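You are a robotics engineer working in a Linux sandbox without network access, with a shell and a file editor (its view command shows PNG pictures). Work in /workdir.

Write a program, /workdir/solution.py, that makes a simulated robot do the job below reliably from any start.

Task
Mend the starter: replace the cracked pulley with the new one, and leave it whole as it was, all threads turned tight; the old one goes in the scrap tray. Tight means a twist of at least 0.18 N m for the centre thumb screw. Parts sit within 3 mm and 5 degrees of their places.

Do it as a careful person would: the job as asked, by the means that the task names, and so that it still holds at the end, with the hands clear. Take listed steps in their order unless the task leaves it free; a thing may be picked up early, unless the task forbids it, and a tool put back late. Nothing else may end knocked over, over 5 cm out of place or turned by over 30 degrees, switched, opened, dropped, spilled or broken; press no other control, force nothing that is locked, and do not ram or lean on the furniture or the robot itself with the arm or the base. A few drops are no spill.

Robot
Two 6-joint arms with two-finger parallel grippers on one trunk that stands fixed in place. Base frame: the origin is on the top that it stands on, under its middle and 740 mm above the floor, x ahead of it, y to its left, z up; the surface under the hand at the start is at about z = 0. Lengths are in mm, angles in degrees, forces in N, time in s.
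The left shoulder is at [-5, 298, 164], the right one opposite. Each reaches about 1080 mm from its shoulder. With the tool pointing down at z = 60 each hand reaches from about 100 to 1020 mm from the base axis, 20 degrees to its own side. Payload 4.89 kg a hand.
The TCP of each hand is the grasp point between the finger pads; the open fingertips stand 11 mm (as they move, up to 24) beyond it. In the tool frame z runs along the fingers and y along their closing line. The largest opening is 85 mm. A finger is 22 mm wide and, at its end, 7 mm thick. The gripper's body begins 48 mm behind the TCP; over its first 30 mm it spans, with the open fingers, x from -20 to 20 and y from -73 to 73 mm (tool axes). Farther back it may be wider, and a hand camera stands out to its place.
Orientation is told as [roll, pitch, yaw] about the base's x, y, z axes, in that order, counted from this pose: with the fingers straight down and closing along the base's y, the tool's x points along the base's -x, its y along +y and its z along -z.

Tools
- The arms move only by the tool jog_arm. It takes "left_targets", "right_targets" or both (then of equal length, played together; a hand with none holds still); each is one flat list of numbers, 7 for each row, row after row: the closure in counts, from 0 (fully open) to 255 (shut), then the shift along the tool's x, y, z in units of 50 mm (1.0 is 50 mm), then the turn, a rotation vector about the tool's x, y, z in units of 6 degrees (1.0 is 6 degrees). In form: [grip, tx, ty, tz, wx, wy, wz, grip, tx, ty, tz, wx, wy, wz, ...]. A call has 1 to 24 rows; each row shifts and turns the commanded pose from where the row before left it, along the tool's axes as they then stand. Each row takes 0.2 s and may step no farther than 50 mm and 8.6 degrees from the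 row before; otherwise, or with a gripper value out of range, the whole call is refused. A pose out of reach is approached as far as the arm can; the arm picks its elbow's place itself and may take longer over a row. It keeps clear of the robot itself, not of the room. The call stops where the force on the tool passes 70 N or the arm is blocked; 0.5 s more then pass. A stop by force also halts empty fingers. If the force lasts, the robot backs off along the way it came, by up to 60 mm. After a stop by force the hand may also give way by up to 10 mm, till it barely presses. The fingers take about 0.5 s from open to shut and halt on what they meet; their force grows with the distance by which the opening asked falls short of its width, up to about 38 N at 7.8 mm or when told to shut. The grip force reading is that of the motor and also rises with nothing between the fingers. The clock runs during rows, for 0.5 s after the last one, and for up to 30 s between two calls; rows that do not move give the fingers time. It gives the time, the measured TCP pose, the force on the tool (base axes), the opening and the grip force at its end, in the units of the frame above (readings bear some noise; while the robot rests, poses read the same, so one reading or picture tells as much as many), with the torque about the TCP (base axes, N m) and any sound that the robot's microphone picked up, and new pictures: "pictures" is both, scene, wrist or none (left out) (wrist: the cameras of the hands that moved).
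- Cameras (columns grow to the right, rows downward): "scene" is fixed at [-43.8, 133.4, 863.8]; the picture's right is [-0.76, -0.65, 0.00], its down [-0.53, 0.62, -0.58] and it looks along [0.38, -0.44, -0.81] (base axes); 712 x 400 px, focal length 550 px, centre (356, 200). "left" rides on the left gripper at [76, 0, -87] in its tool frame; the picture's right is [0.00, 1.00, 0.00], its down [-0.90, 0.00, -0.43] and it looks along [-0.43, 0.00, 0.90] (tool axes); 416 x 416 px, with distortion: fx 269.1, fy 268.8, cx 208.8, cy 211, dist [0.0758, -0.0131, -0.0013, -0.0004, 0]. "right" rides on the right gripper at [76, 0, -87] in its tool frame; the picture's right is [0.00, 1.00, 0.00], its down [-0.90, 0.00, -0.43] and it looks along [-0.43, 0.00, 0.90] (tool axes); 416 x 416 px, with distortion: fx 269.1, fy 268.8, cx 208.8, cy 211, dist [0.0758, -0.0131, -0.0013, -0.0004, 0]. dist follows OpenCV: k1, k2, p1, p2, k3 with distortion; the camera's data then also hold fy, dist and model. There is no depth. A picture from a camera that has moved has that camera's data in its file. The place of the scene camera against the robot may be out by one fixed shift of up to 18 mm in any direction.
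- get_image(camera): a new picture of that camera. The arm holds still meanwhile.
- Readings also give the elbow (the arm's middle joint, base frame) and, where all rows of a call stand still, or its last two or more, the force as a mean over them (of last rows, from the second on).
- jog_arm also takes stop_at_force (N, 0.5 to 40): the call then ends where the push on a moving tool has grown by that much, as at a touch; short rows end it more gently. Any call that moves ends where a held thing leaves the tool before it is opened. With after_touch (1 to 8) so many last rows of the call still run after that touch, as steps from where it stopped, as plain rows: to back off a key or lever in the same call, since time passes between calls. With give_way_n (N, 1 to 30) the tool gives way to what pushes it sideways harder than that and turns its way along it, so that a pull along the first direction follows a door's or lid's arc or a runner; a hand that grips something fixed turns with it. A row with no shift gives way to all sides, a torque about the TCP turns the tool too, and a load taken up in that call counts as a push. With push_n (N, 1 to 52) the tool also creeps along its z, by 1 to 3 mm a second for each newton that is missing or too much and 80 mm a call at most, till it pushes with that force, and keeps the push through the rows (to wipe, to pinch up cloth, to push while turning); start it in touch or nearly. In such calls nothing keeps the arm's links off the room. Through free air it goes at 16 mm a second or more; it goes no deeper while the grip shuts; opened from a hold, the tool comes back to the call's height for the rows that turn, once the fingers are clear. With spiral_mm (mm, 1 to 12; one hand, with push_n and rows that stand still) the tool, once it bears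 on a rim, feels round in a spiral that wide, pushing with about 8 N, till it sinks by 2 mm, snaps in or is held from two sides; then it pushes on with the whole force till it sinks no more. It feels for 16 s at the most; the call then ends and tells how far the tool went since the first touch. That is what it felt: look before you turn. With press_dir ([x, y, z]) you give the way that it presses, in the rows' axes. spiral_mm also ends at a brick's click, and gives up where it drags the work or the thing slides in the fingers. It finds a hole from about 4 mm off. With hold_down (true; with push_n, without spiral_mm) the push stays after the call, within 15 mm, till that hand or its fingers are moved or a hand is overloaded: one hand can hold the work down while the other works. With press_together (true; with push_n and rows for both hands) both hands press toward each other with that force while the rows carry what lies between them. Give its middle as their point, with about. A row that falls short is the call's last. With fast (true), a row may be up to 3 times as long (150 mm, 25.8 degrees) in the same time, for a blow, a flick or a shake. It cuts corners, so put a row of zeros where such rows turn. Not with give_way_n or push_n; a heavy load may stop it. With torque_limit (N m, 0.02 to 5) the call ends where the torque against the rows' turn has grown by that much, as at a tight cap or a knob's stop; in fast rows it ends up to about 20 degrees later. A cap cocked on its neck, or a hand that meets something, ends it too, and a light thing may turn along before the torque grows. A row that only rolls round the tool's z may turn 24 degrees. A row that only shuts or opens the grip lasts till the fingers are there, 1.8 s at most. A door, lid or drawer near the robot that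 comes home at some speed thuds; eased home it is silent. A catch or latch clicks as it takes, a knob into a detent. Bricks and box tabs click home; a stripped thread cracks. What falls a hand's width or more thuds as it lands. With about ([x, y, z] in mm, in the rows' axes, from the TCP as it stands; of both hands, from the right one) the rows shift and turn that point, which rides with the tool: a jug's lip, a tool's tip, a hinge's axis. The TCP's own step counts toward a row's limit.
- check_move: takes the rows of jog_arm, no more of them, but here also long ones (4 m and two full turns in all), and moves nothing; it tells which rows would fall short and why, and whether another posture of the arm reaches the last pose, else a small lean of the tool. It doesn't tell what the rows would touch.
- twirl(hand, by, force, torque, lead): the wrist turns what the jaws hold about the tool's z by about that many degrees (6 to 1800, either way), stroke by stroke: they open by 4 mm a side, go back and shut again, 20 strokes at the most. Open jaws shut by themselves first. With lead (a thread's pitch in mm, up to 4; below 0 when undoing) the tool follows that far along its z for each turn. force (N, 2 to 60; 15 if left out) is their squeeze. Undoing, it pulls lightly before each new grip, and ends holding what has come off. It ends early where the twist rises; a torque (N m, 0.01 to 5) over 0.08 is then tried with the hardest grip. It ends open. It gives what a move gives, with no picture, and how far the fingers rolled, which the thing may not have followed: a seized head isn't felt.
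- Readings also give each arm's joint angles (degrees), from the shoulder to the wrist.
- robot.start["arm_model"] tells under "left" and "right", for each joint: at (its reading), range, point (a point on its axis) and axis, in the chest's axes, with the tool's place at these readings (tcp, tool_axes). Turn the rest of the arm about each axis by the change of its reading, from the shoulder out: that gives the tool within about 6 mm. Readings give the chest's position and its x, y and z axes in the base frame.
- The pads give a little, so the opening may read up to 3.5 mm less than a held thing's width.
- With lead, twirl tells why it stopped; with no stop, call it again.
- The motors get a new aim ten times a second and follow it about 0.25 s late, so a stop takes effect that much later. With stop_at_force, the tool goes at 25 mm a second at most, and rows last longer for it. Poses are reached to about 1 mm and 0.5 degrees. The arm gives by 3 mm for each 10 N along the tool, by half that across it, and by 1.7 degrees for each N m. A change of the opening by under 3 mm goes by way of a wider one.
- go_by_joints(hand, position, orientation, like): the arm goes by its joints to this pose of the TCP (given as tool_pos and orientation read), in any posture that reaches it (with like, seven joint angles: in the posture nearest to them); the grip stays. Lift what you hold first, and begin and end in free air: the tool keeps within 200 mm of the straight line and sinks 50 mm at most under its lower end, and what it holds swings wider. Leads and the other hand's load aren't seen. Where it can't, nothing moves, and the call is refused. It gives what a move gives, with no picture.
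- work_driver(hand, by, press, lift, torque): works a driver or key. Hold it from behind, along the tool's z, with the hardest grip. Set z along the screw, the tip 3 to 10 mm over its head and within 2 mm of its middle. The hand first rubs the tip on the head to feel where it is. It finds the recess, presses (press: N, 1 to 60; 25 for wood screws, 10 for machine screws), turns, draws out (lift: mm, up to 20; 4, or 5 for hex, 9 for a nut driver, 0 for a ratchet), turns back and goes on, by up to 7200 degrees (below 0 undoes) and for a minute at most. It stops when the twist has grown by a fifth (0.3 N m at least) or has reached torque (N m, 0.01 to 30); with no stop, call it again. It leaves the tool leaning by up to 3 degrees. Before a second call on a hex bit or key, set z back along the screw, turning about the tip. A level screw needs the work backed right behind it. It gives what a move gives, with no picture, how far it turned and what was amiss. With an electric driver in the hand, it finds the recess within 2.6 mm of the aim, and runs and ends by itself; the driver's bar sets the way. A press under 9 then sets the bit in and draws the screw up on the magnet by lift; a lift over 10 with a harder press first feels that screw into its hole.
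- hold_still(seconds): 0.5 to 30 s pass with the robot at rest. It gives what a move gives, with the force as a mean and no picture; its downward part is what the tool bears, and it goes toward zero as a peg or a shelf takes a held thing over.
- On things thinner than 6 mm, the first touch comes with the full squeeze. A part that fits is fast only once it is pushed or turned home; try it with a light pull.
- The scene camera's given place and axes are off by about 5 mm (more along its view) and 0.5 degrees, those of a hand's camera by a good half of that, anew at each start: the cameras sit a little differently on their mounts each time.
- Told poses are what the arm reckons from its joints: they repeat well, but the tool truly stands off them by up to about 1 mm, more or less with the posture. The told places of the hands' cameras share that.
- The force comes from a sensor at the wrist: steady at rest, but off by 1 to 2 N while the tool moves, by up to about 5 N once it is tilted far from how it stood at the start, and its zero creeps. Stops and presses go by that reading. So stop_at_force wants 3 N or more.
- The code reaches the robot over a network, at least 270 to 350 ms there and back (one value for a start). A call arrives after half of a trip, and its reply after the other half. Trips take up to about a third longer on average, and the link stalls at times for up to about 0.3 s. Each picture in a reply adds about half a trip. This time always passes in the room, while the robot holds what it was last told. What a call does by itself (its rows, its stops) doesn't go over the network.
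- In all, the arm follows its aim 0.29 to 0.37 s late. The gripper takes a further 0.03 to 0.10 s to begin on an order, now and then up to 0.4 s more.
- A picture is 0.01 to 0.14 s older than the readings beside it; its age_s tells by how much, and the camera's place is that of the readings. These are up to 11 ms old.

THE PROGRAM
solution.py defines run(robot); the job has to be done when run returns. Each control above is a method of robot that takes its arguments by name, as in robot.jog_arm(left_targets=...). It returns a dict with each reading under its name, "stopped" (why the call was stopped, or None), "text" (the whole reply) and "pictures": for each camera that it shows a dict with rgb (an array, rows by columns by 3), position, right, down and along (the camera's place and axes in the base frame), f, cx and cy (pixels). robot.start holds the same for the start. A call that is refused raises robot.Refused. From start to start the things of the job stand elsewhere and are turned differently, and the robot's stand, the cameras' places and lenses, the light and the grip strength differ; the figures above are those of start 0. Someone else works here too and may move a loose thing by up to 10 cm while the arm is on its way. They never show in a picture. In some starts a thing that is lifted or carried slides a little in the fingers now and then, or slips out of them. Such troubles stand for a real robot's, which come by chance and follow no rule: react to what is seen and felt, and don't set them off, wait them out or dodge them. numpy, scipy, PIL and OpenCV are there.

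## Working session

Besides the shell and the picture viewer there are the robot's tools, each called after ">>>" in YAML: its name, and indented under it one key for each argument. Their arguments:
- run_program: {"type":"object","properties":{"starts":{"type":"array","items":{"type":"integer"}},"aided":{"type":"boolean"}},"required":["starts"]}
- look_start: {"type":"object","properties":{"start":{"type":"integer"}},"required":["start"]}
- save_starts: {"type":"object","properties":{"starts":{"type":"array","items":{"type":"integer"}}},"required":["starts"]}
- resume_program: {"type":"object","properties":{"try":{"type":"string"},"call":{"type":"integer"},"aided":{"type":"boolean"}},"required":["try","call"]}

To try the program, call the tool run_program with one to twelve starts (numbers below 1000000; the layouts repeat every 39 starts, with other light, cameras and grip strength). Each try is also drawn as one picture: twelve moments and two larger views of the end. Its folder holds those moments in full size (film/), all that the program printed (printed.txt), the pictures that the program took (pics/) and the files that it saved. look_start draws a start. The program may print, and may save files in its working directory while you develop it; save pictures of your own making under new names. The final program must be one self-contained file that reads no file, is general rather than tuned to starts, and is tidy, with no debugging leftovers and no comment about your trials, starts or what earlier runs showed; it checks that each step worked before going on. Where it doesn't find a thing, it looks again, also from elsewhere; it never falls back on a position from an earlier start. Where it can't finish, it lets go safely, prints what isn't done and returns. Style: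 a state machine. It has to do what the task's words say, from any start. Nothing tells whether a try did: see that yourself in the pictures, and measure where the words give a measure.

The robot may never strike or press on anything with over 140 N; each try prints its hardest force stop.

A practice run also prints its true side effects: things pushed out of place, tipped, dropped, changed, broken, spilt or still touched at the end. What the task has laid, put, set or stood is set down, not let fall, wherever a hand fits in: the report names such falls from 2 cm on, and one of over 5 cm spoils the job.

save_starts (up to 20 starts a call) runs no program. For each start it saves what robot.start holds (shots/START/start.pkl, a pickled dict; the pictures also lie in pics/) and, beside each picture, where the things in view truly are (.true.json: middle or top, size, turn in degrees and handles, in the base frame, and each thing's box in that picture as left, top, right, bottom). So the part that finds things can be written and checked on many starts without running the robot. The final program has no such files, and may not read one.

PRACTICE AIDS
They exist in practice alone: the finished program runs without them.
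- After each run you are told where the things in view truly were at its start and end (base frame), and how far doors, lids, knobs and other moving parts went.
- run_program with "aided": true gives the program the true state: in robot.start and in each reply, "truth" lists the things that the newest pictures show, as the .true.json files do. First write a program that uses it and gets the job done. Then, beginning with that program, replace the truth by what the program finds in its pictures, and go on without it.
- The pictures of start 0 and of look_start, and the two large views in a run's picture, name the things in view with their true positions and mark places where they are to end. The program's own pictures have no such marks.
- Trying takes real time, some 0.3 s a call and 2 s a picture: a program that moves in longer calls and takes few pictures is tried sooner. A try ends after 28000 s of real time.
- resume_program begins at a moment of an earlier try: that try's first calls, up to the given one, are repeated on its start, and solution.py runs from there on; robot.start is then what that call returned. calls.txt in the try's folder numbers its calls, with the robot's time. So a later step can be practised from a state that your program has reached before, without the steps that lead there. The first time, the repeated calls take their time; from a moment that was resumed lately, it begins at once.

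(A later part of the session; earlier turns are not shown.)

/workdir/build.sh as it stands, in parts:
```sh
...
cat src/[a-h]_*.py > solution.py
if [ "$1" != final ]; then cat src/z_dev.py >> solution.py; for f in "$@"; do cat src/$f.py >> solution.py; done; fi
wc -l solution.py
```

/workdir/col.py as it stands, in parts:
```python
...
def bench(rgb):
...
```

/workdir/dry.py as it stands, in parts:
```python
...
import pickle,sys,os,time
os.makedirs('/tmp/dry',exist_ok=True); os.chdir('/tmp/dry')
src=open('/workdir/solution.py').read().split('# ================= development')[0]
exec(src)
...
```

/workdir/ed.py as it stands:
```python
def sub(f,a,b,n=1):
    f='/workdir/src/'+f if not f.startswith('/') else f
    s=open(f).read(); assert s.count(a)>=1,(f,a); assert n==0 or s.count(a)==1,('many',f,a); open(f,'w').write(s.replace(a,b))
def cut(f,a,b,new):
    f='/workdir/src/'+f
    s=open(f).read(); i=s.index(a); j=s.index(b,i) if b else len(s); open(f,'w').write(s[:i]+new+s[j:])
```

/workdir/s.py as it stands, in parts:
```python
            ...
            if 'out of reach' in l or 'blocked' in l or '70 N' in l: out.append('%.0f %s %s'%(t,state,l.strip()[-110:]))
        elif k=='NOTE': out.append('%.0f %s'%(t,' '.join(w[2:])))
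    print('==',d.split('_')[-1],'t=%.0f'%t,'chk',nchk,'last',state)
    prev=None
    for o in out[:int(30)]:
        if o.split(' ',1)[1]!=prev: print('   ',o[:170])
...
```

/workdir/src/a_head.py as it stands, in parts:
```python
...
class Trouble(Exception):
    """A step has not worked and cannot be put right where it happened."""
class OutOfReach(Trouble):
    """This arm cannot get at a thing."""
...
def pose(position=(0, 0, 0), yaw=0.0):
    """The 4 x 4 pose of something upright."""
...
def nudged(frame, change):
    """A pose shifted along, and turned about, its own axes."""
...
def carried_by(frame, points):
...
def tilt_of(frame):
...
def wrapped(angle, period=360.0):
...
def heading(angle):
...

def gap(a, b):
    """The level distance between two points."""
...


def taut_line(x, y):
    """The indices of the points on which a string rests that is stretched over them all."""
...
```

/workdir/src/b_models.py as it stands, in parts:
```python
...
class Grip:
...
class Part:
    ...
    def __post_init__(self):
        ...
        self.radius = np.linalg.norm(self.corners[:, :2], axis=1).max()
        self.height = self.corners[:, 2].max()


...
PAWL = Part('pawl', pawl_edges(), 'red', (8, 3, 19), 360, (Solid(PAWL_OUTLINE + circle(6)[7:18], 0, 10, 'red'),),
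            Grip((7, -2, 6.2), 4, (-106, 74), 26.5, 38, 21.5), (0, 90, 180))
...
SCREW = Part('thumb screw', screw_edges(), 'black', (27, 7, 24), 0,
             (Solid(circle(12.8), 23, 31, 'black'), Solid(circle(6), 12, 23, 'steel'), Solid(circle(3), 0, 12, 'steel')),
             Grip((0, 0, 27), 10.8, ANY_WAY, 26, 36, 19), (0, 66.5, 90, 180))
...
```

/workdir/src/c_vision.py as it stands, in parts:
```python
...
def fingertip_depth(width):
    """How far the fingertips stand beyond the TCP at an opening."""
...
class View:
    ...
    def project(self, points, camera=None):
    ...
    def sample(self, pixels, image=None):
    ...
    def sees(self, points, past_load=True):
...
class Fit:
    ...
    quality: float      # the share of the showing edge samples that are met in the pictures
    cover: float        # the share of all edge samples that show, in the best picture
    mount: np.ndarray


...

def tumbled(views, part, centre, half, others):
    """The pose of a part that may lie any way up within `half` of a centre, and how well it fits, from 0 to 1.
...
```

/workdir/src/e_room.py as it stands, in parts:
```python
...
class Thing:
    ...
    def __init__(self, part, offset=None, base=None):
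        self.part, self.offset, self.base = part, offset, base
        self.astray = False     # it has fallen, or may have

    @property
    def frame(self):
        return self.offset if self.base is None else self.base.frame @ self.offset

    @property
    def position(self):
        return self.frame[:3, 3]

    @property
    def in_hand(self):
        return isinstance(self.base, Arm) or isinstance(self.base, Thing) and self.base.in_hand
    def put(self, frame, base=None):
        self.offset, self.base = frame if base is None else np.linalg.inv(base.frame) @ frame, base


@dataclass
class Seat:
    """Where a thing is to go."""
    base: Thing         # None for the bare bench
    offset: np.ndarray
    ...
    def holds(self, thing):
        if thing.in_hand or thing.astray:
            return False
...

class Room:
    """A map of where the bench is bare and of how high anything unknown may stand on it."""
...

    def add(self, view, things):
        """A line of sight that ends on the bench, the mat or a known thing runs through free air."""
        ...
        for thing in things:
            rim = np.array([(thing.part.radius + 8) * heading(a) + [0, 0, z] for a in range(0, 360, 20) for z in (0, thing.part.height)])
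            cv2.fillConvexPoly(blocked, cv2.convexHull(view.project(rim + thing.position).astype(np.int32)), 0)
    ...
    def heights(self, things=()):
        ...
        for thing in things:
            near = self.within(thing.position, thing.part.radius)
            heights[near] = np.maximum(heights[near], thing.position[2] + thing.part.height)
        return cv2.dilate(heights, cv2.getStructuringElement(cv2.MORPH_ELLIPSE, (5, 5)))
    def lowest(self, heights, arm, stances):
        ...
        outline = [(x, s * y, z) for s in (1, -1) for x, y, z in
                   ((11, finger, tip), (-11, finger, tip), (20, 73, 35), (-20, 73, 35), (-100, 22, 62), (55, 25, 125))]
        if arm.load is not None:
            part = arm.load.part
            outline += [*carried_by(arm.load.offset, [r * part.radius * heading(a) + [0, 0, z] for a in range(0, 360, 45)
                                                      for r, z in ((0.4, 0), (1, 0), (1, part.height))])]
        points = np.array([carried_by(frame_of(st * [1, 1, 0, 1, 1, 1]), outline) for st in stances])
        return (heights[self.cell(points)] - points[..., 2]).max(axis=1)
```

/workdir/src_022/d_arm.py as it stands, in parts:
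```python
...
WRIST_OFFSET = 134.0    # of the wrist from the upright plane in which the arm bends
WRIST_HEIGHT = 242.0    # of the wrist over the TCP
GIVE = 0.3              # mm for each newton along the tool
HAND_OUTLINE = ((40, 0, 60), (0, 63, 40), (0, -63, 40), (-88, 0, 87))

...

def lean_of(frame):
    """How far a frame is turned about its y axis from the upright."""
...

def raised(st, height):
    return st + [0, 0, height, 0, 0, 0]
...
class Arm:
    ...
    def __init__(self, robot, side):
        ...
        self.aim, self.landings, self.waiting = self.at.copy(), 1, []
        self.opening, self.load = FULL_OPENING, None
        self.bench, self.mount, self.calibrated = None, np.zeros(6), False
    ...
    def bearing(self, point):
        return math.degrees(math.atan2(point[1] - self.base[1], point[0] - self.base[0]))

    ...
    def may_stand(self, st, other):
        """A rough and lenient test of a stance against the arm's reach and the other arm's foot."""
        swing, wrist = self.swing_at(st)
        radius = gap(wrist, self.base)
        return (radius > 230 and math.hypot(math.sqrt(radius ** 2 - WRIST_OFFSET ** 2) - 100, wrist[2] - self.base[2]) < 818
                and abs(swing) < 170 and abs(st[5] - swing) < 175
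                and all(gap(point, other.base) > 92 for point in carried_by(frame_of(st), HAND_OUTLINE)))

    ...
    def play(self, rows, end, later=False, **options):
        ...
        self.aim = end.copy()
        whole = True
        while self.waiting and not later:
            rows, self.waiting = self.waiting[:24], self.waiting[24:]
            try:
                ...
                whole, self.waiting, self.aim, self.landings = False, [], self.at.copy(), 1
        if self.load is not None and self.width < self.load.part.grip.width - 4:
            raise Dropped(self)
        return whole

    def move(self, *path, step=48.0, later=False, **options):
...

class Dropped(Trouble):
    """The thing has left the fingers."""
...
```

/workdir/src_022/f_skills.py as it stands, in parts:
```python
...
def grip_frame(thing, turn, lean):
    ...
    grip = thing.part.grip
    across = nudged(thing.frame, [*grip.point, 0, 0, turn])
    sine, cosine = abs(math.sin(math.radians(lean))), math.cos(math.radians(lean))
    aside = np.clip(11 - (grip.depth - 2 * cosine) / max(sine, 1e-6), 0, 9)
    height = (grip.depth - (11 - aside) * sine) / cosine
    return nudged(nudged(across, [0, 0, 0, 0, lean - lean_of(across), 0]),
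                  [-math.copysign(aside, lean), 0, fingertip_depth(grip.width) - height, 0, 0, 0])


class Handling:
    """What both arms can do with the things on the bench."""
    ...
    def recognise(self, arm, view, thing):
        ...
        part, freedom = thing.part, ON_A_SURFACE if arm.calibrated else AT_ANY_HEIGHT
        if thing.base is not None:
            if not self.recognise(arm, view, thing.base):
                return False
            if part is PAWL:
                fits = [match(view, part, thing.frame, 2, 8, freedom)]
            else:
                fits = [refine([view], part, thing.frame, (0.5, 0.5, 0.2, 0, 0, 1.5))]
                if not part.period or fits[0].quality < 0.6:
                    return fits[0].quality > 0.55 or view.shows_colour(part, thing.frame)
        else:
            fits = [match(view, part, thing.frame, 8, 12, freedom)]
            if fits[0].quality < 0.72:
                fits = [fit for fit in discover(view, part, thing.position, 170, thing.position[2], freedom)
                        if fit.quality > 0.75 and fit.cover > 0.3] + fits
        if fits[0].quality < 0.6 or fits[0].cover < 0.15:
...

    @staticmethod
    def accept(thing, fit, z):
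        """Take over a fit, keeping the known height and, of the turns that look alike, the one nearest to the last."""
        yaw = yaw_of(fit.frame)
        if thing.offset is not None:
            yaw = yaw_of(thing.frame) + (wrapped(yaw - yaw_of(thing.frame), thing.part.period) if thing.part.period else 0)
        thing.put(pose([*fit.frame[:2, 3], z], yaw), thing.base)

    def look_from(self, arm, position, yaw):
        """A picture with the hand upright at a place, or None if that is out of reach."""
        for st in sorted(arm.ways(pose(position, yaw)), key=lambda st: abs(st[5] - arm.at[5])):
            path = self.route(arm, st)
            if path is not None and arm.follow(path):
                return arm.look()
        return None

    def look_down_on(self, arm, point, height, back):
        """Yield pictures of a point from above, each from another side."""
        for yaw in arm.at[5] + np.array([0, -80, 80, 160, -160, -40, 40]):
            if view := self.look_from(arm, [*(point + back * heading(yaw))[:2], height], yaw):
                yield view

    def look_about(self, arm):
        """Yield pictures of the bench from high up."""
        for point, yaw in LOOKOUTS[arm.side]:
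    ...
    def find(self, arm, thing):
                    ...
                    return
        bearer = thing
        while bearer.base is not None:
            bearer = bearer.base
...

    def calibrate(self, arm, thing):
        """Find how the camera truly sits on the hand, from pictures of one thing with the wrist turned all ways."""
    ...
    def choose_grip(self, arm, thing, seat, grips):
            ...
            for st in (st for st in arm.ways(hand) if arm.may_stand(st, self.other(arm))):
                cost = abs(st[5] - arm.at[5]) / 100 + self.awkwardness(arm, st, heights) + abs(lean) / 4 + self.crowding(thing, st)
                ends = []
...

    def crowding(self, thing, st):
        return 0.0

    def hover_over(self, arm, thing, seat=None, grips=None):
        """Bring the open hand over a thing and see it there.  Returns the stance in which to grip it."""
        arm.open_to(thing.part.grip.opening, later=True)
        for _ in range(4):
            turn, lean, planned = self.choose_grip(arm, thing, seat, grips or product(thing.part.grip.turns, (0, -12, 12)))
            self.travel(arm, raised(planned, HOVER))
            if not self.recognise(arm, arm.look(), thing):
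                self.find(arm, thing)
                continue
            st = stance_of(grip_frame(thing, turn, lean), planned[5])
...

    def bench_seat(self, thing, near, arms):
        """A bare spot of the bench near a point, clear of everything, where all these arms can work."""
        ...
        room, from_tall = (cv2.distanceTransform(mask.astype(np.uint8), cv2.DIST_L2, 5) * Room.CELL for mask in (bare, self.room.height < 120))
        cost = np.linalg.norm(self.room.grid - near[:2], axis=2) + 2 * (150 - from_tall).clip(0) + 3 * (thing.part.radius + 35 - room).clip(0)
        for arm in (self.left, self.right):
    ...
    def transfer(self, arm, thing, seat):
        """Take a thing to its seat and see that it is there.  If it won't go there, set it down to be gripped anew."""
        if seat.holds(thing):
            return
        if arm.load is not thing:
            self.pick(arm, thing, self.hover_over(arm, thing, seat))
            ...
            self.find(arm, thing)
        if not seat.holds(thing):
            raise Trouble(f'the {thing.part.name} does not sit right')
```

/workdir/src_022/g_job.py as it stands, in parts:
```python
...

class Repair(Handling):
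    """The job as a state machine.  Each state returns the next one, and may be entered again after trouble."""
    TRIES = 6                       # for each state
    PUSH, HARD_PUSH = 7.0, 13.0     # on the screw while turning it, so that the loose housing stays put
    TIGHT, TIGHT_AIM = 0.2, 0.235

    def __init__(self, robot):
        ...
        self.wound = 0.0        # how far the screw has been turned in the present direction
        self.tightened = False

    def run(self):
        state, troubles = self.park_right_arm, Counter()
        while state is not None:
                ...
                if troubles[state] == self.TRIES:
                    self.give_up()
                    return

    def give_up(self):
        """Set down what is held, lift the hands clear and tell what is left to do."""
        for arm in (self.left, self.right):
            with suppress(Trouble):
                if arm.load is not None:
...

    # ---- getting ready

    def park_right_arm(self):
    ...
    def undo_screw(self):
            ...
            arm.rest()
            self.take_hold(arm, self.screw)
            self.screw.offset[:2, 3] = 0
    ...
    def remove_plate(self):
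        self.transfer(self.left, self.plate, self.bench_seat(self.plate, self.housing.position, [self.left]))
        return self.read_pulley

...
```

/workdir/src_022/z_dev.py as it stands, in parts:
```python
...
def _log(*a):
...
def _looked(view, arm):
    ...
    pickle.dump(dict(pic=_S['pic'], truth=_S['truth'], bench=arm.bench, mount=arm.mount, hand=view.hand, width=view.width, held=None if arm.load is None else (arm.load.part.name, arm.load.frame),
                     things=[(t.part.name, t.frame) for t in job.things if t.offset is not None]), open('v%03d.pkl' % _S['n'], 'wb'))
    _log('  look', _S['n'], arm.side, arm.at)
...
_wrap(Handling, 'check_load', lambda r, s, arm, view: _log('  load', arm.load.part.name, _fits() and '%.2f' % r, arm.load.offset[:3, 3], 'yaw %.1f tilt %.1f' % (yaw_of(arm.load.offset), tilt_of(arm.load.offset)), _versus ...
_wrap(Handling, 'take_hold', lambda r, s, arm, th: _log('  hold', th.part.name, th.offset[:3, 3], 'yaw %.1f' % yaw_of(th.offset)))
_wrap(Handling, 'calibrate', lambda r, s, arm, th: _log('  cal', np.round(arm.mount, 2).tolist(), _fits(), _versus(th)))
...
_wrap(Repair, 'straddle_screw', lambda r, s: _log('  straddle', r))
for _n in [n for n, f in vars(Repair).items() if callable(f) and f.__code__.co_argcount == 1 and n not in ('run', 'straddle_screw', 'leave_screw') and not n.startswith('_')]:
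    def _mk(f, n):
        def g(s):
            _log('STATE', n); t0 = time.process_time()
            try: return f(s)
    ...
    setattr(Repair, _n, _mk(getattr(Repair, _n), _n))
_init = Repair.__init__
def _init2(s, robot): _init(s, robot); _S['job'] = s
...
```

```bash
cd /workdir && python - <<'E'
from ed import *
# ---------------- geometry
sub('a_head.py','''def gap(a, b):''','''def direction_of(vector):
    return math.degrees(math.atan2(vector[1], vector[0]))


def gap(a, b):''')
# ---------------- models
sub('b_models.py','''        self.height = self.corners[:, 2].max()
''','''        self.middle = middle_of(np.vstack([solid.corners for solid in self.solids if solid.hue] or [self.corners]))
''')
sub('a_head.py','''def taut_line(''','''def middle_of(points):
    return (points.min(axis=0) + points.max(axis=0)) / 2


def taut_line(''')
# ---------------- vision
cut('c_vision.py','def tumbled(',None,'''def blobs(views, part, centre, half, others):
    """Points within `half` of a centre where all the pictures show a patch of the part's colour and size."""
    size = np.ptp(part.solids[0].corners[:, 1]) / 2
    grid = level_grid(centre, half, 4.0)
    points = np.vstack([np.dstack([grid, np.full(grid.shape[:2], z)]) for z in range(5, 70, 6)])
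    votes = 0
    for view in views:
        hue = sum(view.patches(name, others) for name in {solid.hue for solid in part.solids if solid.hue})
        pixels = size * view.lens[0] / np.linalg.norm(view.camera[:3, 3] - [*centre[:2], 15])
        spots = cv2.GaussianBlur(hue, (0, 0), 0.4 * pixels) - cv2.GaussianBlur(hue, (0, 0), 1.5 * pixels)
        votes = votes + np.sqrt(view.sample(view.project(points), spots).clip(0)) * view.sees(points)
    found = []
    while len(found) < 6 and np.max(votes) > 0.4:
        found.append(points[np.unravel_index(votes.argmax(), votes.shape)])
        votes[np.linalg.norm(points[..., :2] - found[-1][:2], axis=2) < size + 20] = 0
    return found


def tumbled(views, part, near, others):
    """The fit of a part that may lie any way up near a point: many guesses climb toward the best match of its outlines.

    `others` are the known parts with their poses.
    """
    solids = [solid for solid in part.solids if solid.hue]
    size = np.ptp(solids[0].corners[:, 1]) / 2
    hues = [{solid.hue: view.patches(solid.hue, others) for solid in solids} for view in views]
    random = np.random.default_rng(0)
    places = near + random.normal(0, 7, (1, 2500, 3))
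    turns = Rotation.random(2500, random_state=0).as_matrix()[None]
    for spread, keep in zip(np.geomspace(1, 0.05, 40), np.geomspace(200, 10, 40).astype(int)):
        sunk = (turns[..., 2, :] @ (part.corners - part.middle).T).min(axis=2) + places[..., 2] + 1.5
        scores = 0.01 * turns[..., 2, 2] + sunk.clip(None, 0) / 20
        for solid in solids:
            corners = ((solid.corners - part.middle) @ np.swapaxes(turns, 2, 3) + places[:, :, None]).reshape(scores.size, -1, 3)
            for view, hue in zip(views, hues):
                offset = max(1.0, 0.45 * size * spread) * view.lens[0] / np.linalg.norm(view.camera[:3, 3] - near)
                blurred = cv2.GaussianBlur(hue[solid.hue], (0, 0), 0.5 * offset)
                scores += outline_contrast(view, blurred, corners, offset).reshape(scores.shape) / len(views)
        best = np.argsort(-scores.max(axis=0))[:keep]
        best = (scores.argmax(axis=0)[best], best)
        steps = random.normal(size=(12, keep, 6)) * random.uniform(0, spread, (12, keep, 2)).repeat(3, axis=2) * ([0.5 * size] * 3 + [0.6] * 3)
        steps[0] = 0
        places = places[best] + steps[..., :3]
        turns = Rotation.from_rotvec(steps[..., 3:].reshape(-1, 3)).as_matrix().reshape(12, keep, 3, 3) @ turns[best]
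    frame = pose(places[0, 0])
    frame[:3, :3] = turns[0, 0]
    return Fit(nudged(settled(frame, part.rests), [*-part.middle, 0, 0, 0]), scores.max())


def settled(frame, tilts):
    """A frame brought to one of some tilts, if it is near one."""
    change = min((tilt - tilt_of(frame) for tilt in tilts), key=abs)
    hinge = np.cross(frame[2, :3], (0, 0, 1))
    return nudged(frame, [0, 0, 0, *(change * hinge / (np.linalg.norm(hinge) + 1e-9))]) if abs(change) < 9 else frame


''')
sub('c_vision.py','''    cover: float        # the share of all edge samples that show, in the best picture
    mount: np.ndarray
''','''    cover: float = 1.0  # the share of all edge samples that show, in the best picture
    mount: np.ndarray = None
''')
# ---------------- arm
cut('d_arm.py','def lean_of(','def raised(','')
sub('d_arm.py','''        return math.degrees(math.atan2(point[1] - self.base[1], point[0] - self.base[0]))''','''        return direction_of(point[:2] - self.base[:2])''')
sub('d_arm.py','''        self.opening, self.load = FULL_OPENING, None''','''        self.opening, self.load, self.grip = FULL_OPENING, None, None''')
sub('d_arm.py','''        """A rough and lenient test of a stance against the arm's reach and the other arm's foot."""
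        swing, wrist = self.swing_at(st)
        radius = gap(wrist, self.base)
        return (radius > 230 and math.hypot(math.sqrt(radius ** 2 - WRIST_OFFSET ** 2) - 100, wrist[2] - self.base[2]) < 818
                and abs(swing) < 170 and abs(st[5] - swing) < 175
''','''        """A rough and lenient test of a stance against the arm's reach, the bench and the other arm's foot."""
        swing, wrist = self.swing_at(st)
        radius = gap(wrist, self.base)
        link = np.cross(heading(swing + 90), wrist - st[:3])
        return (radius > 230 and math.hypot(math.sqrt(radius ** 2 - WRIST_OFFSET ** 2) - WRIST_LINK, wrist[2] - self.base[2]) < 818
                and abs(swing) < 170 and abs(st[5] - swing) < 175 and wrist[2] - WRIST_LINK * link[2] / np.linalg.norm(link) > 120
''')
sub('d_arm.py','''WRIST_HEIGHT = 242.0    # of the wrist over the TCP
''','''WRIST_HEIGHT = 242.0    # of the wrist over the TCP
WRIST_LINK = 100.0      # from the forearm to the wrist
''')
sub('d_arm.py','''        whole = True
        while self.waiting and not later:
''','''        whole, start = True, self.at
        while self.waiting and not later:
''')
sub('d_arm.py','''        if self.load is not None and self.width < self.load.part.grip.width - 4:
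            raise Dropped(self)
        return whole
''','''            if self.load is not None and ('left the tool' in reply['text'] or self.width < self.grip.squeeze + 1):
                self.lose_load(start)
        return whole

    def lose_load(self, start):
        """The load has left the fingers, some way back on the way from a stance."""
        thing, self.load, self.waiting, self.aim = self.load, None, [], self.at.copy()
        thing.put(pose((start - self.at)[:3] * min(0.5, 100 / (gap(start, self.at) + 1))) @ thing.frame)
        thing.fallen = True
        raise Trouble(f'the {thing.part.name} slipped out of the fingers')
''')
cut('d_arm.py','class Dropped(',None,'')
# ---------------- room
sub('e_room.py','''        self.astray = False     # it has fallen, or may have
''','''        self.fallen = False     # it may lie anywhere and any way up
''')
sub('e_room.py','''    @property
    def in_hand(self):''','''    @property
    def corners(self):
        return carried_by(self.frame, self.part.corners)

    @property
    def in_doubt(self):
        return self.fallen or isinstance(self.base, Thing) and self.base.in_doubt

    @property
    def in_hand(self):''')
sub('e_room.py','''np.linalg.inv(base.frame) @ frame, base
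''','''np.linalg.inv(base.frame) @ frame, base

    def distance(self, points):
        """About how far the nearest of some points is from the thing; below 0 if it is inside."""
        local = carried_by(np.linalg.inv(self.frame), points)
        return min(solid.distance(local).min() for solid in self.part.solids)
''')
sub('e_room.py','thing.in_hand or thing.astray','thing.in_hand or thing.in_doubt')
sub('e_room.py','for z in (0, thing.part.height)])','for z in (0, thing.part.corners[:, 2].max())])')
sub('e_room.py','''            near = self.within(thing.position, thing.part.radius)
            heights[near] = np.maximum(heights[near], thing.position[2] + thing.part.height)''','''            near = self.under(thing)
            heights[near] = np.maximum(heights[near], thing.corners[:, 2].max())''')
sub('e_room.py','''    def add(self, view, things):''','''    def under(self, thing, margin=0.0):
        middle = carried_by(thing.frame, thing.part.middle)
        return self.within(middle, np.linalg.norm((thing.corners - middle)[:, :2], axis=1).max() + margin)

    def add(self, view, things):''')
sub('b_models.py','''        self.middle = middle_of(np.vstack([solid.corners for solid in self.solids if solid.hue] or [self.corners]))
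''','''        self.middle = middle_of(self.solids[0].corners)
''')
sub('e_room.py','''(-100, 22, 62), (55, 25, 125))]
        if arm.load is not None:
            part = arm.load.part
            outline += [*carried_by(arm.load.offset, [r * part.radius * heading(a) + [0, 0, z] for a in range(0, 360, 45)
                                                      for r, z in ((0.4, 0), (1, 0), (1, part.height))])]
''','''(-100, 22, 62), (55, 25, 125), (55, 50, 260))]
        if arm.load is not None:
            outline += [*carried_by(arm.load.offset, arm.load.part.corners[::2])]
''')
# ---------------- skills
cut('f_skills.py','''    across = nudged(thing.frame, [*grip.point''','''class Handling''','''    sine, cosine = abs(math.sin(math.radians(lean))), math.cos(math.radians(lean))
    aside = np.clip(11 - (grip.depth - 2 * cosine) / max(sine, 1e-6), 0, 9)
    height = (grip.depth - (11 - aside) * sine) / cosine
    return nudged(nudged(nudged(thing.frame, [*grip.point, 0, 0, turn]), [0, 0, 0, 0, lean, 0]),
                  [-math.copysign(aside, lean), 0, fingertip_depth(grip.width) - height, 0, 0, 0])


''')
cut('f_skills.py','''        bearer = thing
''','''    def calibrate(''','''        if thing.base is not None:
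            was = thing.position
            self.find(arm, thing.base)
            if gap(was, thing.position) > 15:
                return
        else:
            for view in self.look_about(arm):
                if fit := self.sighting([view], thing.part, thing.position[2]):
                    self.accept(thing, fit, thing.position[2])
                    return
        thing.fallen = thing.part.grip is not None
        raise Trouble(f'the {thing.part.name} is not to be seen')

''')
sub('f_skills.py',' + abs(lean) / 4 + self.crowding(thing, st)',' + abs(lean) / 4')
cut('f_skills.py','    def crowding(','    def hover_over(','')
cut('f_skills.py','''    @staticmethod
    def take_hold(''','''    @staticmethod
    def lower(''','''    @staticmethod
    def take_hold(arm, thing, grip):
        """Note a thing as held, centred between the fingers."""
        offset = np.linalg.inv(arm.frame) @ thing.frame
        offset[1, 3] -= carried_by(offset, grip.point)[1]
        thing.offset, thing.base, arm.load, arm.grip = offset, arm, thing, grip

    def pick(self, arm, thing, st, grip):
        """Grip a thing at a stance and lift it a little."""
        self.descend(arm, st)
        arm.open_to(grip.squeeze, later=True)
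        arm.rest()
        if abs(arm.width - grip.width) > 0.5 * (grip.width - grip.squeeze):
            arm.open_to(grip.opening, later=True)
            arm.move(raised(arm.aim, HOVER))
            raise Trouble(f'the fingers did not close on the {thing.part.name}')
        frame, base = thing.frame, thing.base
        self.take_hold(arm, thing, grip)
        if not arm.move(raised(arm.aim, 12), step=4, stop_at_force=10):
            arm.move(st, step=4, stop_at_force=15)
            self.let_go(arm, frame, base)
            raise Trouble(f'the {thing.part.name} does not come free')

''')
sub('f_skills.py','''        arm.open_to(thing.part.grip.opening, later=True)
        arm.move(raised(arm.aim, HOVER))

    def place(''','''        arm.open_to(arm.grip.opening, later=True)
        arm.move(raised(arm.aim, HOVER))

    def place(''')
cut('f_skills.py','''    def bench_seat(''','''        cost = np.linalg.norm(self.room.grid - near''','''    def room_for(self, thing):
        """A map of how far it is to anything but the bare bench and this thing."""
        bare = self.room.bare.copy()
        for other in self.standing():
            if other is not thing and not other.in_doubt and other.base is not thing:
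                bare &= ~self.room.under(other, 5)
        return distances(bare)

    def bench_seat(self, thing, near, arms):
        """A bare spot of the bench near a point, clear of everything, where all these arms can work."""
        room, from_tall = self.room_for(thing), distances(self.room.height < 120)
''')
sub('e_room.py','''class Room:''','''def distances(mask):
    """For each cell of a map, how far it is to the nearest one outside a mask."""
    return cv2.distanceTransform(mask.astype(np.uint8), cv2.DIST_L2, 5) * Room.CELL


class Room:''')
cut('f_skills.py','''        if seat.holds(thing):
            return
        if arm.load''','''        if not self.recognise(arm, arm.look(), thing):
            self.find(arm, thing)
        if not seat''','''        if not seat.holds(thing):
            if arm.load is not thing:
                self.pick(arm, thing, self.hover_over(arm, thing, seat), thing.part.grip)
            if not self.place(arm, seat):
                self.place(arm, self.resting_place(arm, thing))
                raise Trouble(f'the {thing.part.name} does not go into its place from this grip')
''')
sub('g_job.py','self.take_hold(arm, self.screw)','self.take_hold(arm, self.screw, SCREW.grip)')
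open('src/f_tumble.py','w').write('''# ---------------------------------------------------------------- things that have fallen

LEAN_RANGE = (-35, 67)      # of the hand near the bench: camera down, camera up


def hand_points(grip):
    """Points on the hand's surface, with the fingers anywhere between open and all but shut on a grip."""
    tip, outer = -fingertip_depth(grip.width), grip.opening / 2 + 7
    fingers = product(np.linspace(-11, 11, 5), np.linspace(grip.width / 2 + 1.5, outer, 4), (tip, tip + 7))
    half = [*fingers, *product((-11, 0, 11), [outer + 10], [tip + 22]), *product((-20, 20), range(0, 74, 18), (35, 78)),
            *product((-100, -75), (0, 22), [62]), *((x, y, z) for z in range(90, 300, 25) for x, y in ((52, 0), (36, 36), (-36, 36)))]
    return np.vstack([half, np.multiply(half, (1, -1, 1))])


def fallen_grips(thing):
    """Yield the ways to grip a thing as it lies, across a level line: cost, grip, the hand's frame, its lean afterward.

    Leaning the hand about that line turns the thing toward the upright, by a quarter turn at a time.
    """
    axis = thing.frame[:3, 2]
    lines = [(axis, True), (-axis, True)]
    if abs(axis[2]) > 0.999:
        lines = [(thing.frame[:3, :3] @ heading(turn + aside), not aside) for turn in thing.part.grip.turns[::1 + (thing.part is not PAWL)]
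                 for aside in ((0, 90) if thing.part is PAWL else (0,))]
    for (line, rights), solid in product(lines, thing.part.solids):
        level = pose(yaw=direction_of(line))
        corners = carried_by(np.linalg.inv(level) @ thing.frame, solid.corners)
        middle, width = middle_of(corners), np.ptp(corners[:, 1])
        if not 10 < width < 70:
            continue
        grip = Grip(carried_by(np.linalg.inv(thing.frame) @ level, middle), 0, (), width, width + 12, width - 7)
        tilt = wrapped(direction_of((axis[2], axis @ level[:3, 0])) + 1) - 1
        for lean, aside, depth in product(range(-30, 46, 15), (0, -7, 7), (6, 3.5, 2.5)):
            hand = nudged(nudged(level, [*middle, 0, lean, 0]), [aside, 0, fingertip_depth(width) - depth, 0, 0, 0])
            after = np.clip(lean - rights * np.clip(tilt, -90, 90), *LEAN_RANGE)
            yield (min(abs(tilt), 90) - abs(after - lean)) / 8 + abs(lean) / 15 + abs(aside) / 7 + (6 - depth) / 3, grip, hand, after


class Salvage(Handling):
    """Finding a thing that has fallen, and bringing it upright onto the bare bench."""

    def crowding(self, hand, grip, floor, things):
        """How far the hand, with a margin, would reach below a floor or into some things."""
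        points = carried_by(hand, hand_points(grip))
        near = [thing for thing in things if gap(thing.position, hand[:3, 3]) < 350]
        return max(0.0, 1.5 - min([points[:, 2].min() - floor, *(thing.distance(points) for thing in near)]))

    def clears_tall_things(self, arm, st):
        return math.hypot(*st[3:5]) < 20 or self.room.lowest(self.room.heights(), arm, [st])[0] < st[2] + 60

    def leads(self, arm, thing, others):
        """Yield points where a fallen thing may lie: first round about where it fell, then anywhere."""
        centre = carried_by(thing.frame, thing.part.middle)
        if thing.corners[:, 2].min() < 15:
            yield centre
        for half, pictures in ((170, islice(self.look_down_on(arm, centre, 200, -30), 4)), (450, self.look_about(arm))):
            views = list(pictures)
            fits = [tumbled([view for view in views if view.sees(point)], thing.part, point, others)
                    for point in blobs(views, thing.part, centre, half, others)]
            for fit in sorted(fits, key=lambda fit: -fit.quality)[:3]:
                thing.put(fit.frame)
                yield carried_by(fit.frame, thing.part.middle)
        thing.put(pose(centre))

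    def locate(self, arm, thing):
        """Find where and how a fallen thing lies, from slanting pictures all round it.  Returns these."""
        others = [(other.part, other.frame) for other in self.standing() if not other.in_doubt]
        arm.open_to(FULL_OPENING, later=True)
        for point in self.leads(arm, thing, others):
            views = list(islice(self.look_down_on(arm, point, 75 + point[2], -70), 4))
            if len(views) > 1 and (fit := tumbled(views, thing.part, point, others)).quality > 0.33:
                thing.put(fit.frame)
                return views
        raise Trouble(f'the {thing.part.name} is not to be found')

    def lies_ready(self, thing, views):
        """Whether a located thing stands upright and free on the bench.  If so, its exact pose is taken over."""
        if tilt_of(thing.frame) > 1 or thing.position[2] > 4 or self.room_for(thing)[self.room.cell(thing.position)] < thing.part.radius + 8:
            return False
        fits = [fit for view in views for fit in discover(view, thing.part, thing.position, 10, 0)
                if fit.quality > 0.7 and fit.cover > 0.3 and gap(fit.frame[:3, 3], thing.position) < 4]
        if fits:
            self.accept(thing, max(fits, key=lambda fit: fit.quality), 0)
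        return bool(fits)

    def pick_fallen(self, arm, thing, failed):
        """Take up a located thing, from another side than at the stances that have failed.  Returns the lean that rights it."""
        things = [thing, *(other for other in self.standing() if not other.in_doubt)]
        floor, heights, options = thing.corners[:, 2].min(), self.room.heights(), []
        for cost, grip, hand, after in fallen_grips(thing):
            cost += 4 * self.crowding(hand, grip, floor, things)
            options += [(cost + abs(st[5] - arm.at[5]) / 200 + sum(4 for other in failed if np.linalg.norm(other - st) < 25), grip, st, after)
                        for st in arm.ways(hand) if arm.may_stand(st, self.other(arm))]
        options = sorted(options, key=lambda option: option[0])[:300]
        for _, grip, st, after in sorted(options, key=lambda option: option[0] + self.awkwardness(arm, option[2], heights))[:40]:
            if self.clears_tall_things(arm, st) and self.can_work_at(arm, st):
                arm.open_to(grip.opening, later=True)
                self.travel(arm, raised(st, HOVER))
                failed.append(st)
                self.pick(arm, thing, st, grip)
                failed.clear()
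                return after
        raise OutOfReach(f'the {thing.part.name} is out of reach')

    def set_down_leaning(self, arm, wanted):
        """Set the held thing on a clear spot of the bench, with the hand leaning as nearly as wanted as there is room for."""
        thing = arm.load
        seat = self.bench_seat(thing, thing.position, [arm])
        others = [other for other in self.standing() if not other.in_doubt]
        for lean in np.linspace(wanted, arm.aim[4], 4):
            hand = frame_of(np.array([0, 0, 0, 0, lean, 0]))
            corners = carried_by(hand @ thing.offset, thing.part.corners)
            foot = pose([*middle_of(corners)[:2], min(corners[:, 2].min(), carried_by(hand, hand_points(arm.grip))[:, 2].min())])
            for _, _, st in self.placings(arm, seat, np.linalg.inv(hand) @ foot, arm.at[5], self.room.heights()):
                if not self.crowding(frame_of(st), arm.grip, -2, others) and self.clears_tall_things(arm, st) and self.can_work_at(arm, st):
                    self.travel(arm, raised(st, LOW_THINGS + 10))
                    self.lower(arm, st, seat)
                    self.let_go(arm, thing.frame)
                    return
        raise Trouble(f'there is no way to set the {thing.part.name} down')


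''')
# ---------------- job
sub('g_job.py','class Repair(Handling):','class Repair(Salvage):')
sub('g_job.py','''    TRIES = 6                       # for each state
''','''    TRIES = 6                       # for each state
    REGRIPS = 8                     # for each fall
''')
sub('g_job.py','''        self.tightened = False

''','''        self.tightened = False
        self.interrupted, self.regrips, self.failed_grips = None, 0, []     # after a fall

''')
sub('g_job.py','''                    self.give_up()
                    return
''','''                    self.give_up()
                    return
                if self.fallen_thing() and self.interrupted is None:
                    self.interrupted, self.regrips = state, 0
                if self.interrupted:
                    state = self.find_fallen
''')
sub('g_job.py','''    # ---- getting ready
''','''    # ---- after a fall

    def fallen_thing(self):
        return next((thing for thing in self.things if thing.fallen), None)

    def working_arm(self):
        return self.right if self.tightened else self.left

    def find_fallen(self):
        arm, thing = self.working_arm(), self.fallen_thing()
        if arm.load is not None:
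            self.set_down_leaning(arm, arm.aim[4])
        views = self.locate(arm, thing)
        if thing is self.screw and tilt_of(thing.frame) < 20 and np.linalg.norm(thing.position - self.thread_seat.frame[:3, 3]) < 6:
            thing.put(self.thread_seat.frame, self.housing)
        elif not self.lies_ready(thing, views):
            return self.right_fallen
        thing.fallen = False
        return self.find_fallen if self.fallen_thing() else self.resume

    def right_fallen(self):
        arm, thing = self.working_arm(), self.fallen_thing()
        self.regrips += 1
        if self.regrips > self.REGRIPS:
            raise Trouble(f'the {thing.part.name} does not come to stand upright')
        self.set_down_leaning(arm, self.pick_fallen(arm, thing, self.failed_grips))
        return self.find_fallen

    def resume(self):
        """Go on with the job, looking again at what the falling thing may have knocked off its place."""
        state, self.interrupted = self.interrupted, None
        if self.screw.base is self.housing:
            return self.undo_screw if state == self.stow_screw else state
        return {self.fit_plate: self.fit_pawls, self.start_screw: self.fit_plate}.get(state, state)

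    # ---- getting ready
''')
sub('g_job.py','''        self.transfer(self.left, self.plate, self.bench_seat(self.plate, self.housing.position, [self.left]))
''','''        if self.plate.base is not None:
            self.transfer(self.left, self.plate, self.bench_seat(self.plate, self.housing.position, [self.left]))
''')
E
cat > src/y_drop.py <<'E'


# ---- dev: let go of the load somewhere along a route
import random
_rng = random.Random()
_follow = Arm.follow
_CHANCE = {'thumb screw': .55, 'friction plate': .45, 'pawl': .55, 'new pulley': .5, 'cracked pulley': .4}
def _follow2(arm, path):
    job = _S['job']
    if arm.load is None or arm.load.fallen or _S.get('state') in _S.setdefault('rolled', {}).get(id(arm.load), []): return _follow(arm, path)
    _S['rolled'].setdefault(id(arm.load), []).append(_S.get('state'))
    if _rng.random() > _CHANCE[arm.load.part.name]: return _follow(arm, path)
    u = min(1, max(0, _rng.uniform(-0.1, 1.0)))
    way = np.array([arm.aim, *path]); run = np.cumsum([0, *np.linalg.norm(np.diff(way[:, :3], axis=0), axis=1) + 1e-3])
    at = lambda d: np.array([np.interp(d, run, c) for c in way.T])
    d = run[1] * 0.7 + u * (run[-1] - run[1] * 0.7)
    _log('  NOTE induced drop of', arm.load.part.name, 'u %.2f' % u, at(d))
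    thing, arm.load, start = arm.load, None, arm.at
    for st in [*way[1:][run[1:] < d], at(d)]: arm.move(st, later=True)
    arm.waiting.append(arm.row())
    arm.opening = arm.grip.opening
    end = min(run[-1], d + _rng.uniform(30, 140))
    arm.waiting += [arm.row()]; arm.move(*way[(run > d) & (run < end)], at(end), step=30, later=True); arm.rest()
    arm.load = thing; arm.lose_load(start)
Arm.follow = _follow2
E
python - <<'E'
from ed import *
sub('z_dev.py',"lambda r, s, arm, th: _log('  hold'","lambda r, s, arm, th, g: _log('  hold'")
sub('z_dev.py',"_log('STATE', n); t0","_log('STATE', n); _S['state'] = n; t0")
sub('z_dev.py',"('run', 'straddle_screw', 'leave_screw')","('run', 'straddle_screw', 'leave_screw', 'fallen_thing', 'working_arm')")
sub('z_dev.py',"things=[(t.part.name, t.frame) for t in job.things if t.offset is not None])","things=[(t.part.name, t.frame) for t in job.things if t.offset is not None and not t.in_doubt])")
sub('z_dev.py',"_init = Repair.__init__",'''_BOX = {'pawl': (7, -1.45, 5), 'thumb screw': (0, 0, 15.5), 'friction plate': (0, 0, 7), 'new pulley': (0, 0, 16), 'cracked pulley': (0, 0, 16)}
_tumbled = tumbled
def tumbled(views, part, near, others):
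    fit = _tumbled(views, part, near, others); c = carried_by(fit.frame, _BOX[part.name])
    T = [t for t in _S.get('seen', []) if t['name'] == _NAMES.get(part.name, part.name)]
    t = min(T, key=lambda t: gap(t['centre'], c)) if T else None
    _log('  TUMBLE', part.name.replace(' ', '_'), _S['n'] - len(views) + 1, _S['n'], *np.round(near), 'q%.2f' % fit.quality, c, 'tilt %.0f' % tilt_of(fit.frame), t and 'ERR %s' % (c - t['centre']), t and {k: t[k] for k in ('centre', 'tilt')})
    return fit
def _seen(view, arm):
    _S['hist'] = (_S.get('hist', []) + [_S['truth'] or []])[-3:]; _S['seen'] = sum(_S['hist'], [])
_wrap(Arm, 'look', _seen)
_wrap(Salvage, 'lies_ready', lambda r, s, th, v: _log('  NOTE ready', r, _fits()))
_wrap(Salvage, 'pick_fallen', lambda r, s, arm, th, f: _log('  NOTE picked w %.1f/%.1f' % (arm.width, arm.grip.width), 'lean %.0f -> %.0f' % (arm.aim[4], r), 'in hand', carried_by(th.offset, arm.grip.point) + [0, 0, fingertip_depth(arm.grip.width)]))
_wrap(Salvage, 'set_down_leaning', lambda r, s, arm, w: _log('  NOTE set down', arm.at))
_init = Repair.__init__''')
E
./build.sh y_drop && python - <<'E'
import pickle,sys,os,time
os.makedirs('/tmp/dry',exist_ok=True); os.chdir('/tmp/dry')
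exec(open('/workdir/solution.py').read())
class R:
    class Refused(Exception): pass
    def check_move(s,**k): return {'text':'ok'}
r=R(); r.start=pickle.load(open('/workdir/shots/1/start.pkl','rb'))
j=Repair(r); a=j.left
j.room.bare,j.room.height=pickle.load(open('/workdir/runs/022_start1/room.pkl','rb'))
d=pickle.load(open('/workdir/runs/022_start1/v010.pkl','rb'))
for th,(n,f) in zip((j.housing,j.new,j.stand),d['things']): th.put(f); print(n,th.position)
j.things=[j.housing,j.new,j.stand,j.old,j.plate,j.screw,*j.pawls]
j.right.aim=j.right.at
Handling.travel=lambda s,arm,g: (setattr(arm,'aim',g),setattr(arm,'at',g),setattr(arm,'frame',frame_of(g)))
def pk(s,arm,th,st,grip): s.travel(arm,st); arm.width=grip.width; s.take_hold(arm,th,grip)
Handling.pick=pk
Handling.lower=lambda s,arm,st,seat: s.travel(arm,st)
def lg(s,arm,fr,base=None): th=arm.load; arm.load=None; th.put(fr)
Handling.let_go=lg
for th,tilt,z in ((j.pawls[0],180,10),(j.pawls[0],90,6),(j.screw,180,31),(j.screw,66.5,2.75),(j.plate,0,0),(j.plate,40,14),(j.new,30,24)):
    keep=th.offset,th.base
    th.put(nudged(pose((285,-225,z),30),[0,0,0,tilt,0,0])); th.fallen=True
    a.aim=a.at=stance((285,-225,100),30)
    t=time.time(); after=j.pick_fallen(a,th,[]); st=a.at.copy(); t1=time.time()-t; inh=carried_by(th.offset,a.grip.point)+[0,0,fingertip_depth(a.grip.width)]
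    j.set_down_leaning(a,after)
    print(th.part.name,tilt,'%.1fs %.1fs'%(t1,time.time()-t-t1),st,'w%.1f'%a.grip.width,inh,'->',a.at,'tilt %.0f low %.1f'%(tilt_of(th.frame),th.corners[:,2].min()))
    th.offset,th.base=keep; th.fallen=False
f=nudged(pose((0,0,0),30),[0,0,0,5,3,0]); print(tilt_of(settled(f,(0,))), tilt_of(settled(nudged(f,[0,0,0,80,0,0]),(90,))), tilt_of(settled(nudged(f,[0,0,0,180,0,0]),(180,))))
E
```

```text
1830 solution.py
housing [ 315.7 -370.     3. ]
new pulley [ 198.5 -140.5    0. ]
screw stand [ 396.3 -179.5    0. ]
pawl 180 0.2s 0.1s [ 285.1 -214.8   25.7    0.     0.   -44. ] w26.9 [7.  0.  3.5] -> [ 276.8 -234.1   22.     0.    67.  -120. ] tilt 113 low -0.0
pawl 90 0.1s 0.1s [ 298.4 -234.3   24.1    0.    45.   -60. ] w26.0 [7.  0.  3.5] -> [ 280.4 -202.9   26.2   -0.   -35.   -75. ] tilt 10 low 7.0
thumb screw 180 1.1s 0.1s [ 285.  -225.    34.7    0.     0.    30. ] w12.0 [-0.   0.   3.5] -> [ 298.9 -211.1   25.4    0.    67.    45. ] tilt 113 low 0.0
thumb screw 66.5 0.2s 0.1s [ 302.  -254.4   29.4    0.    30.   -60. ] w25.6 [-0.  0.  6.] -> [ 279.7 -215.9   42.1    0.   -35.   -60. ] tilt 1 low 0.0
friction plate 0 1.2s 0.1s [ 285.  -225.    24.9    0.     0.    30. ] w50.0 [-0.  0.  6.] -> [ 285.  -215.    24.9    0.     0.    30. ] tilt 0 low 0.0
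friction plate 40 0.2s 0.1s [ 288.1 -230.4   36.7    0.     0.   -60. ] w50.0 [-0.  0.  6.] -> [ 282.7 -206.5   23.8   -0.   -35.   -75. ] tilt 5 low 1.0
new pulley 30 0.1s 0.1s [ 293.7 -240.1   54.2    0.    30.   -60. ] w57.0 [-0.   0.   2.5] -> [ 290.  -205.    34.9    0.     0.   -60. ] tilt 0 low 0.0
8.537736462515939e-07 89.99999999499244 179.99999914622634
```

```bash
cd /workdir && python - <<'E'
from ed import *
sub('/workdir/s.py',"        elif k=='NOTE':","""        elif k=='TUMBLE':
            last['tum']='%.0f   loc %s v%s %s'%(t,w[2],w[4],re.sub(' +',' ',l[l.find(' q'):].strip().replace("'centre': ",'').replace("'tilt': ",'T').replace('.0','')))
        elif k=='end' and w[2]=='find_fallen' and 'tum' in last: out.append(last.pop('tum'))
        elif k=='NOTE':""")
sub('/workdir/s.py',"out[:int(30)]","out[:int(70)]")
E
echo ok
```

```text
ok
```

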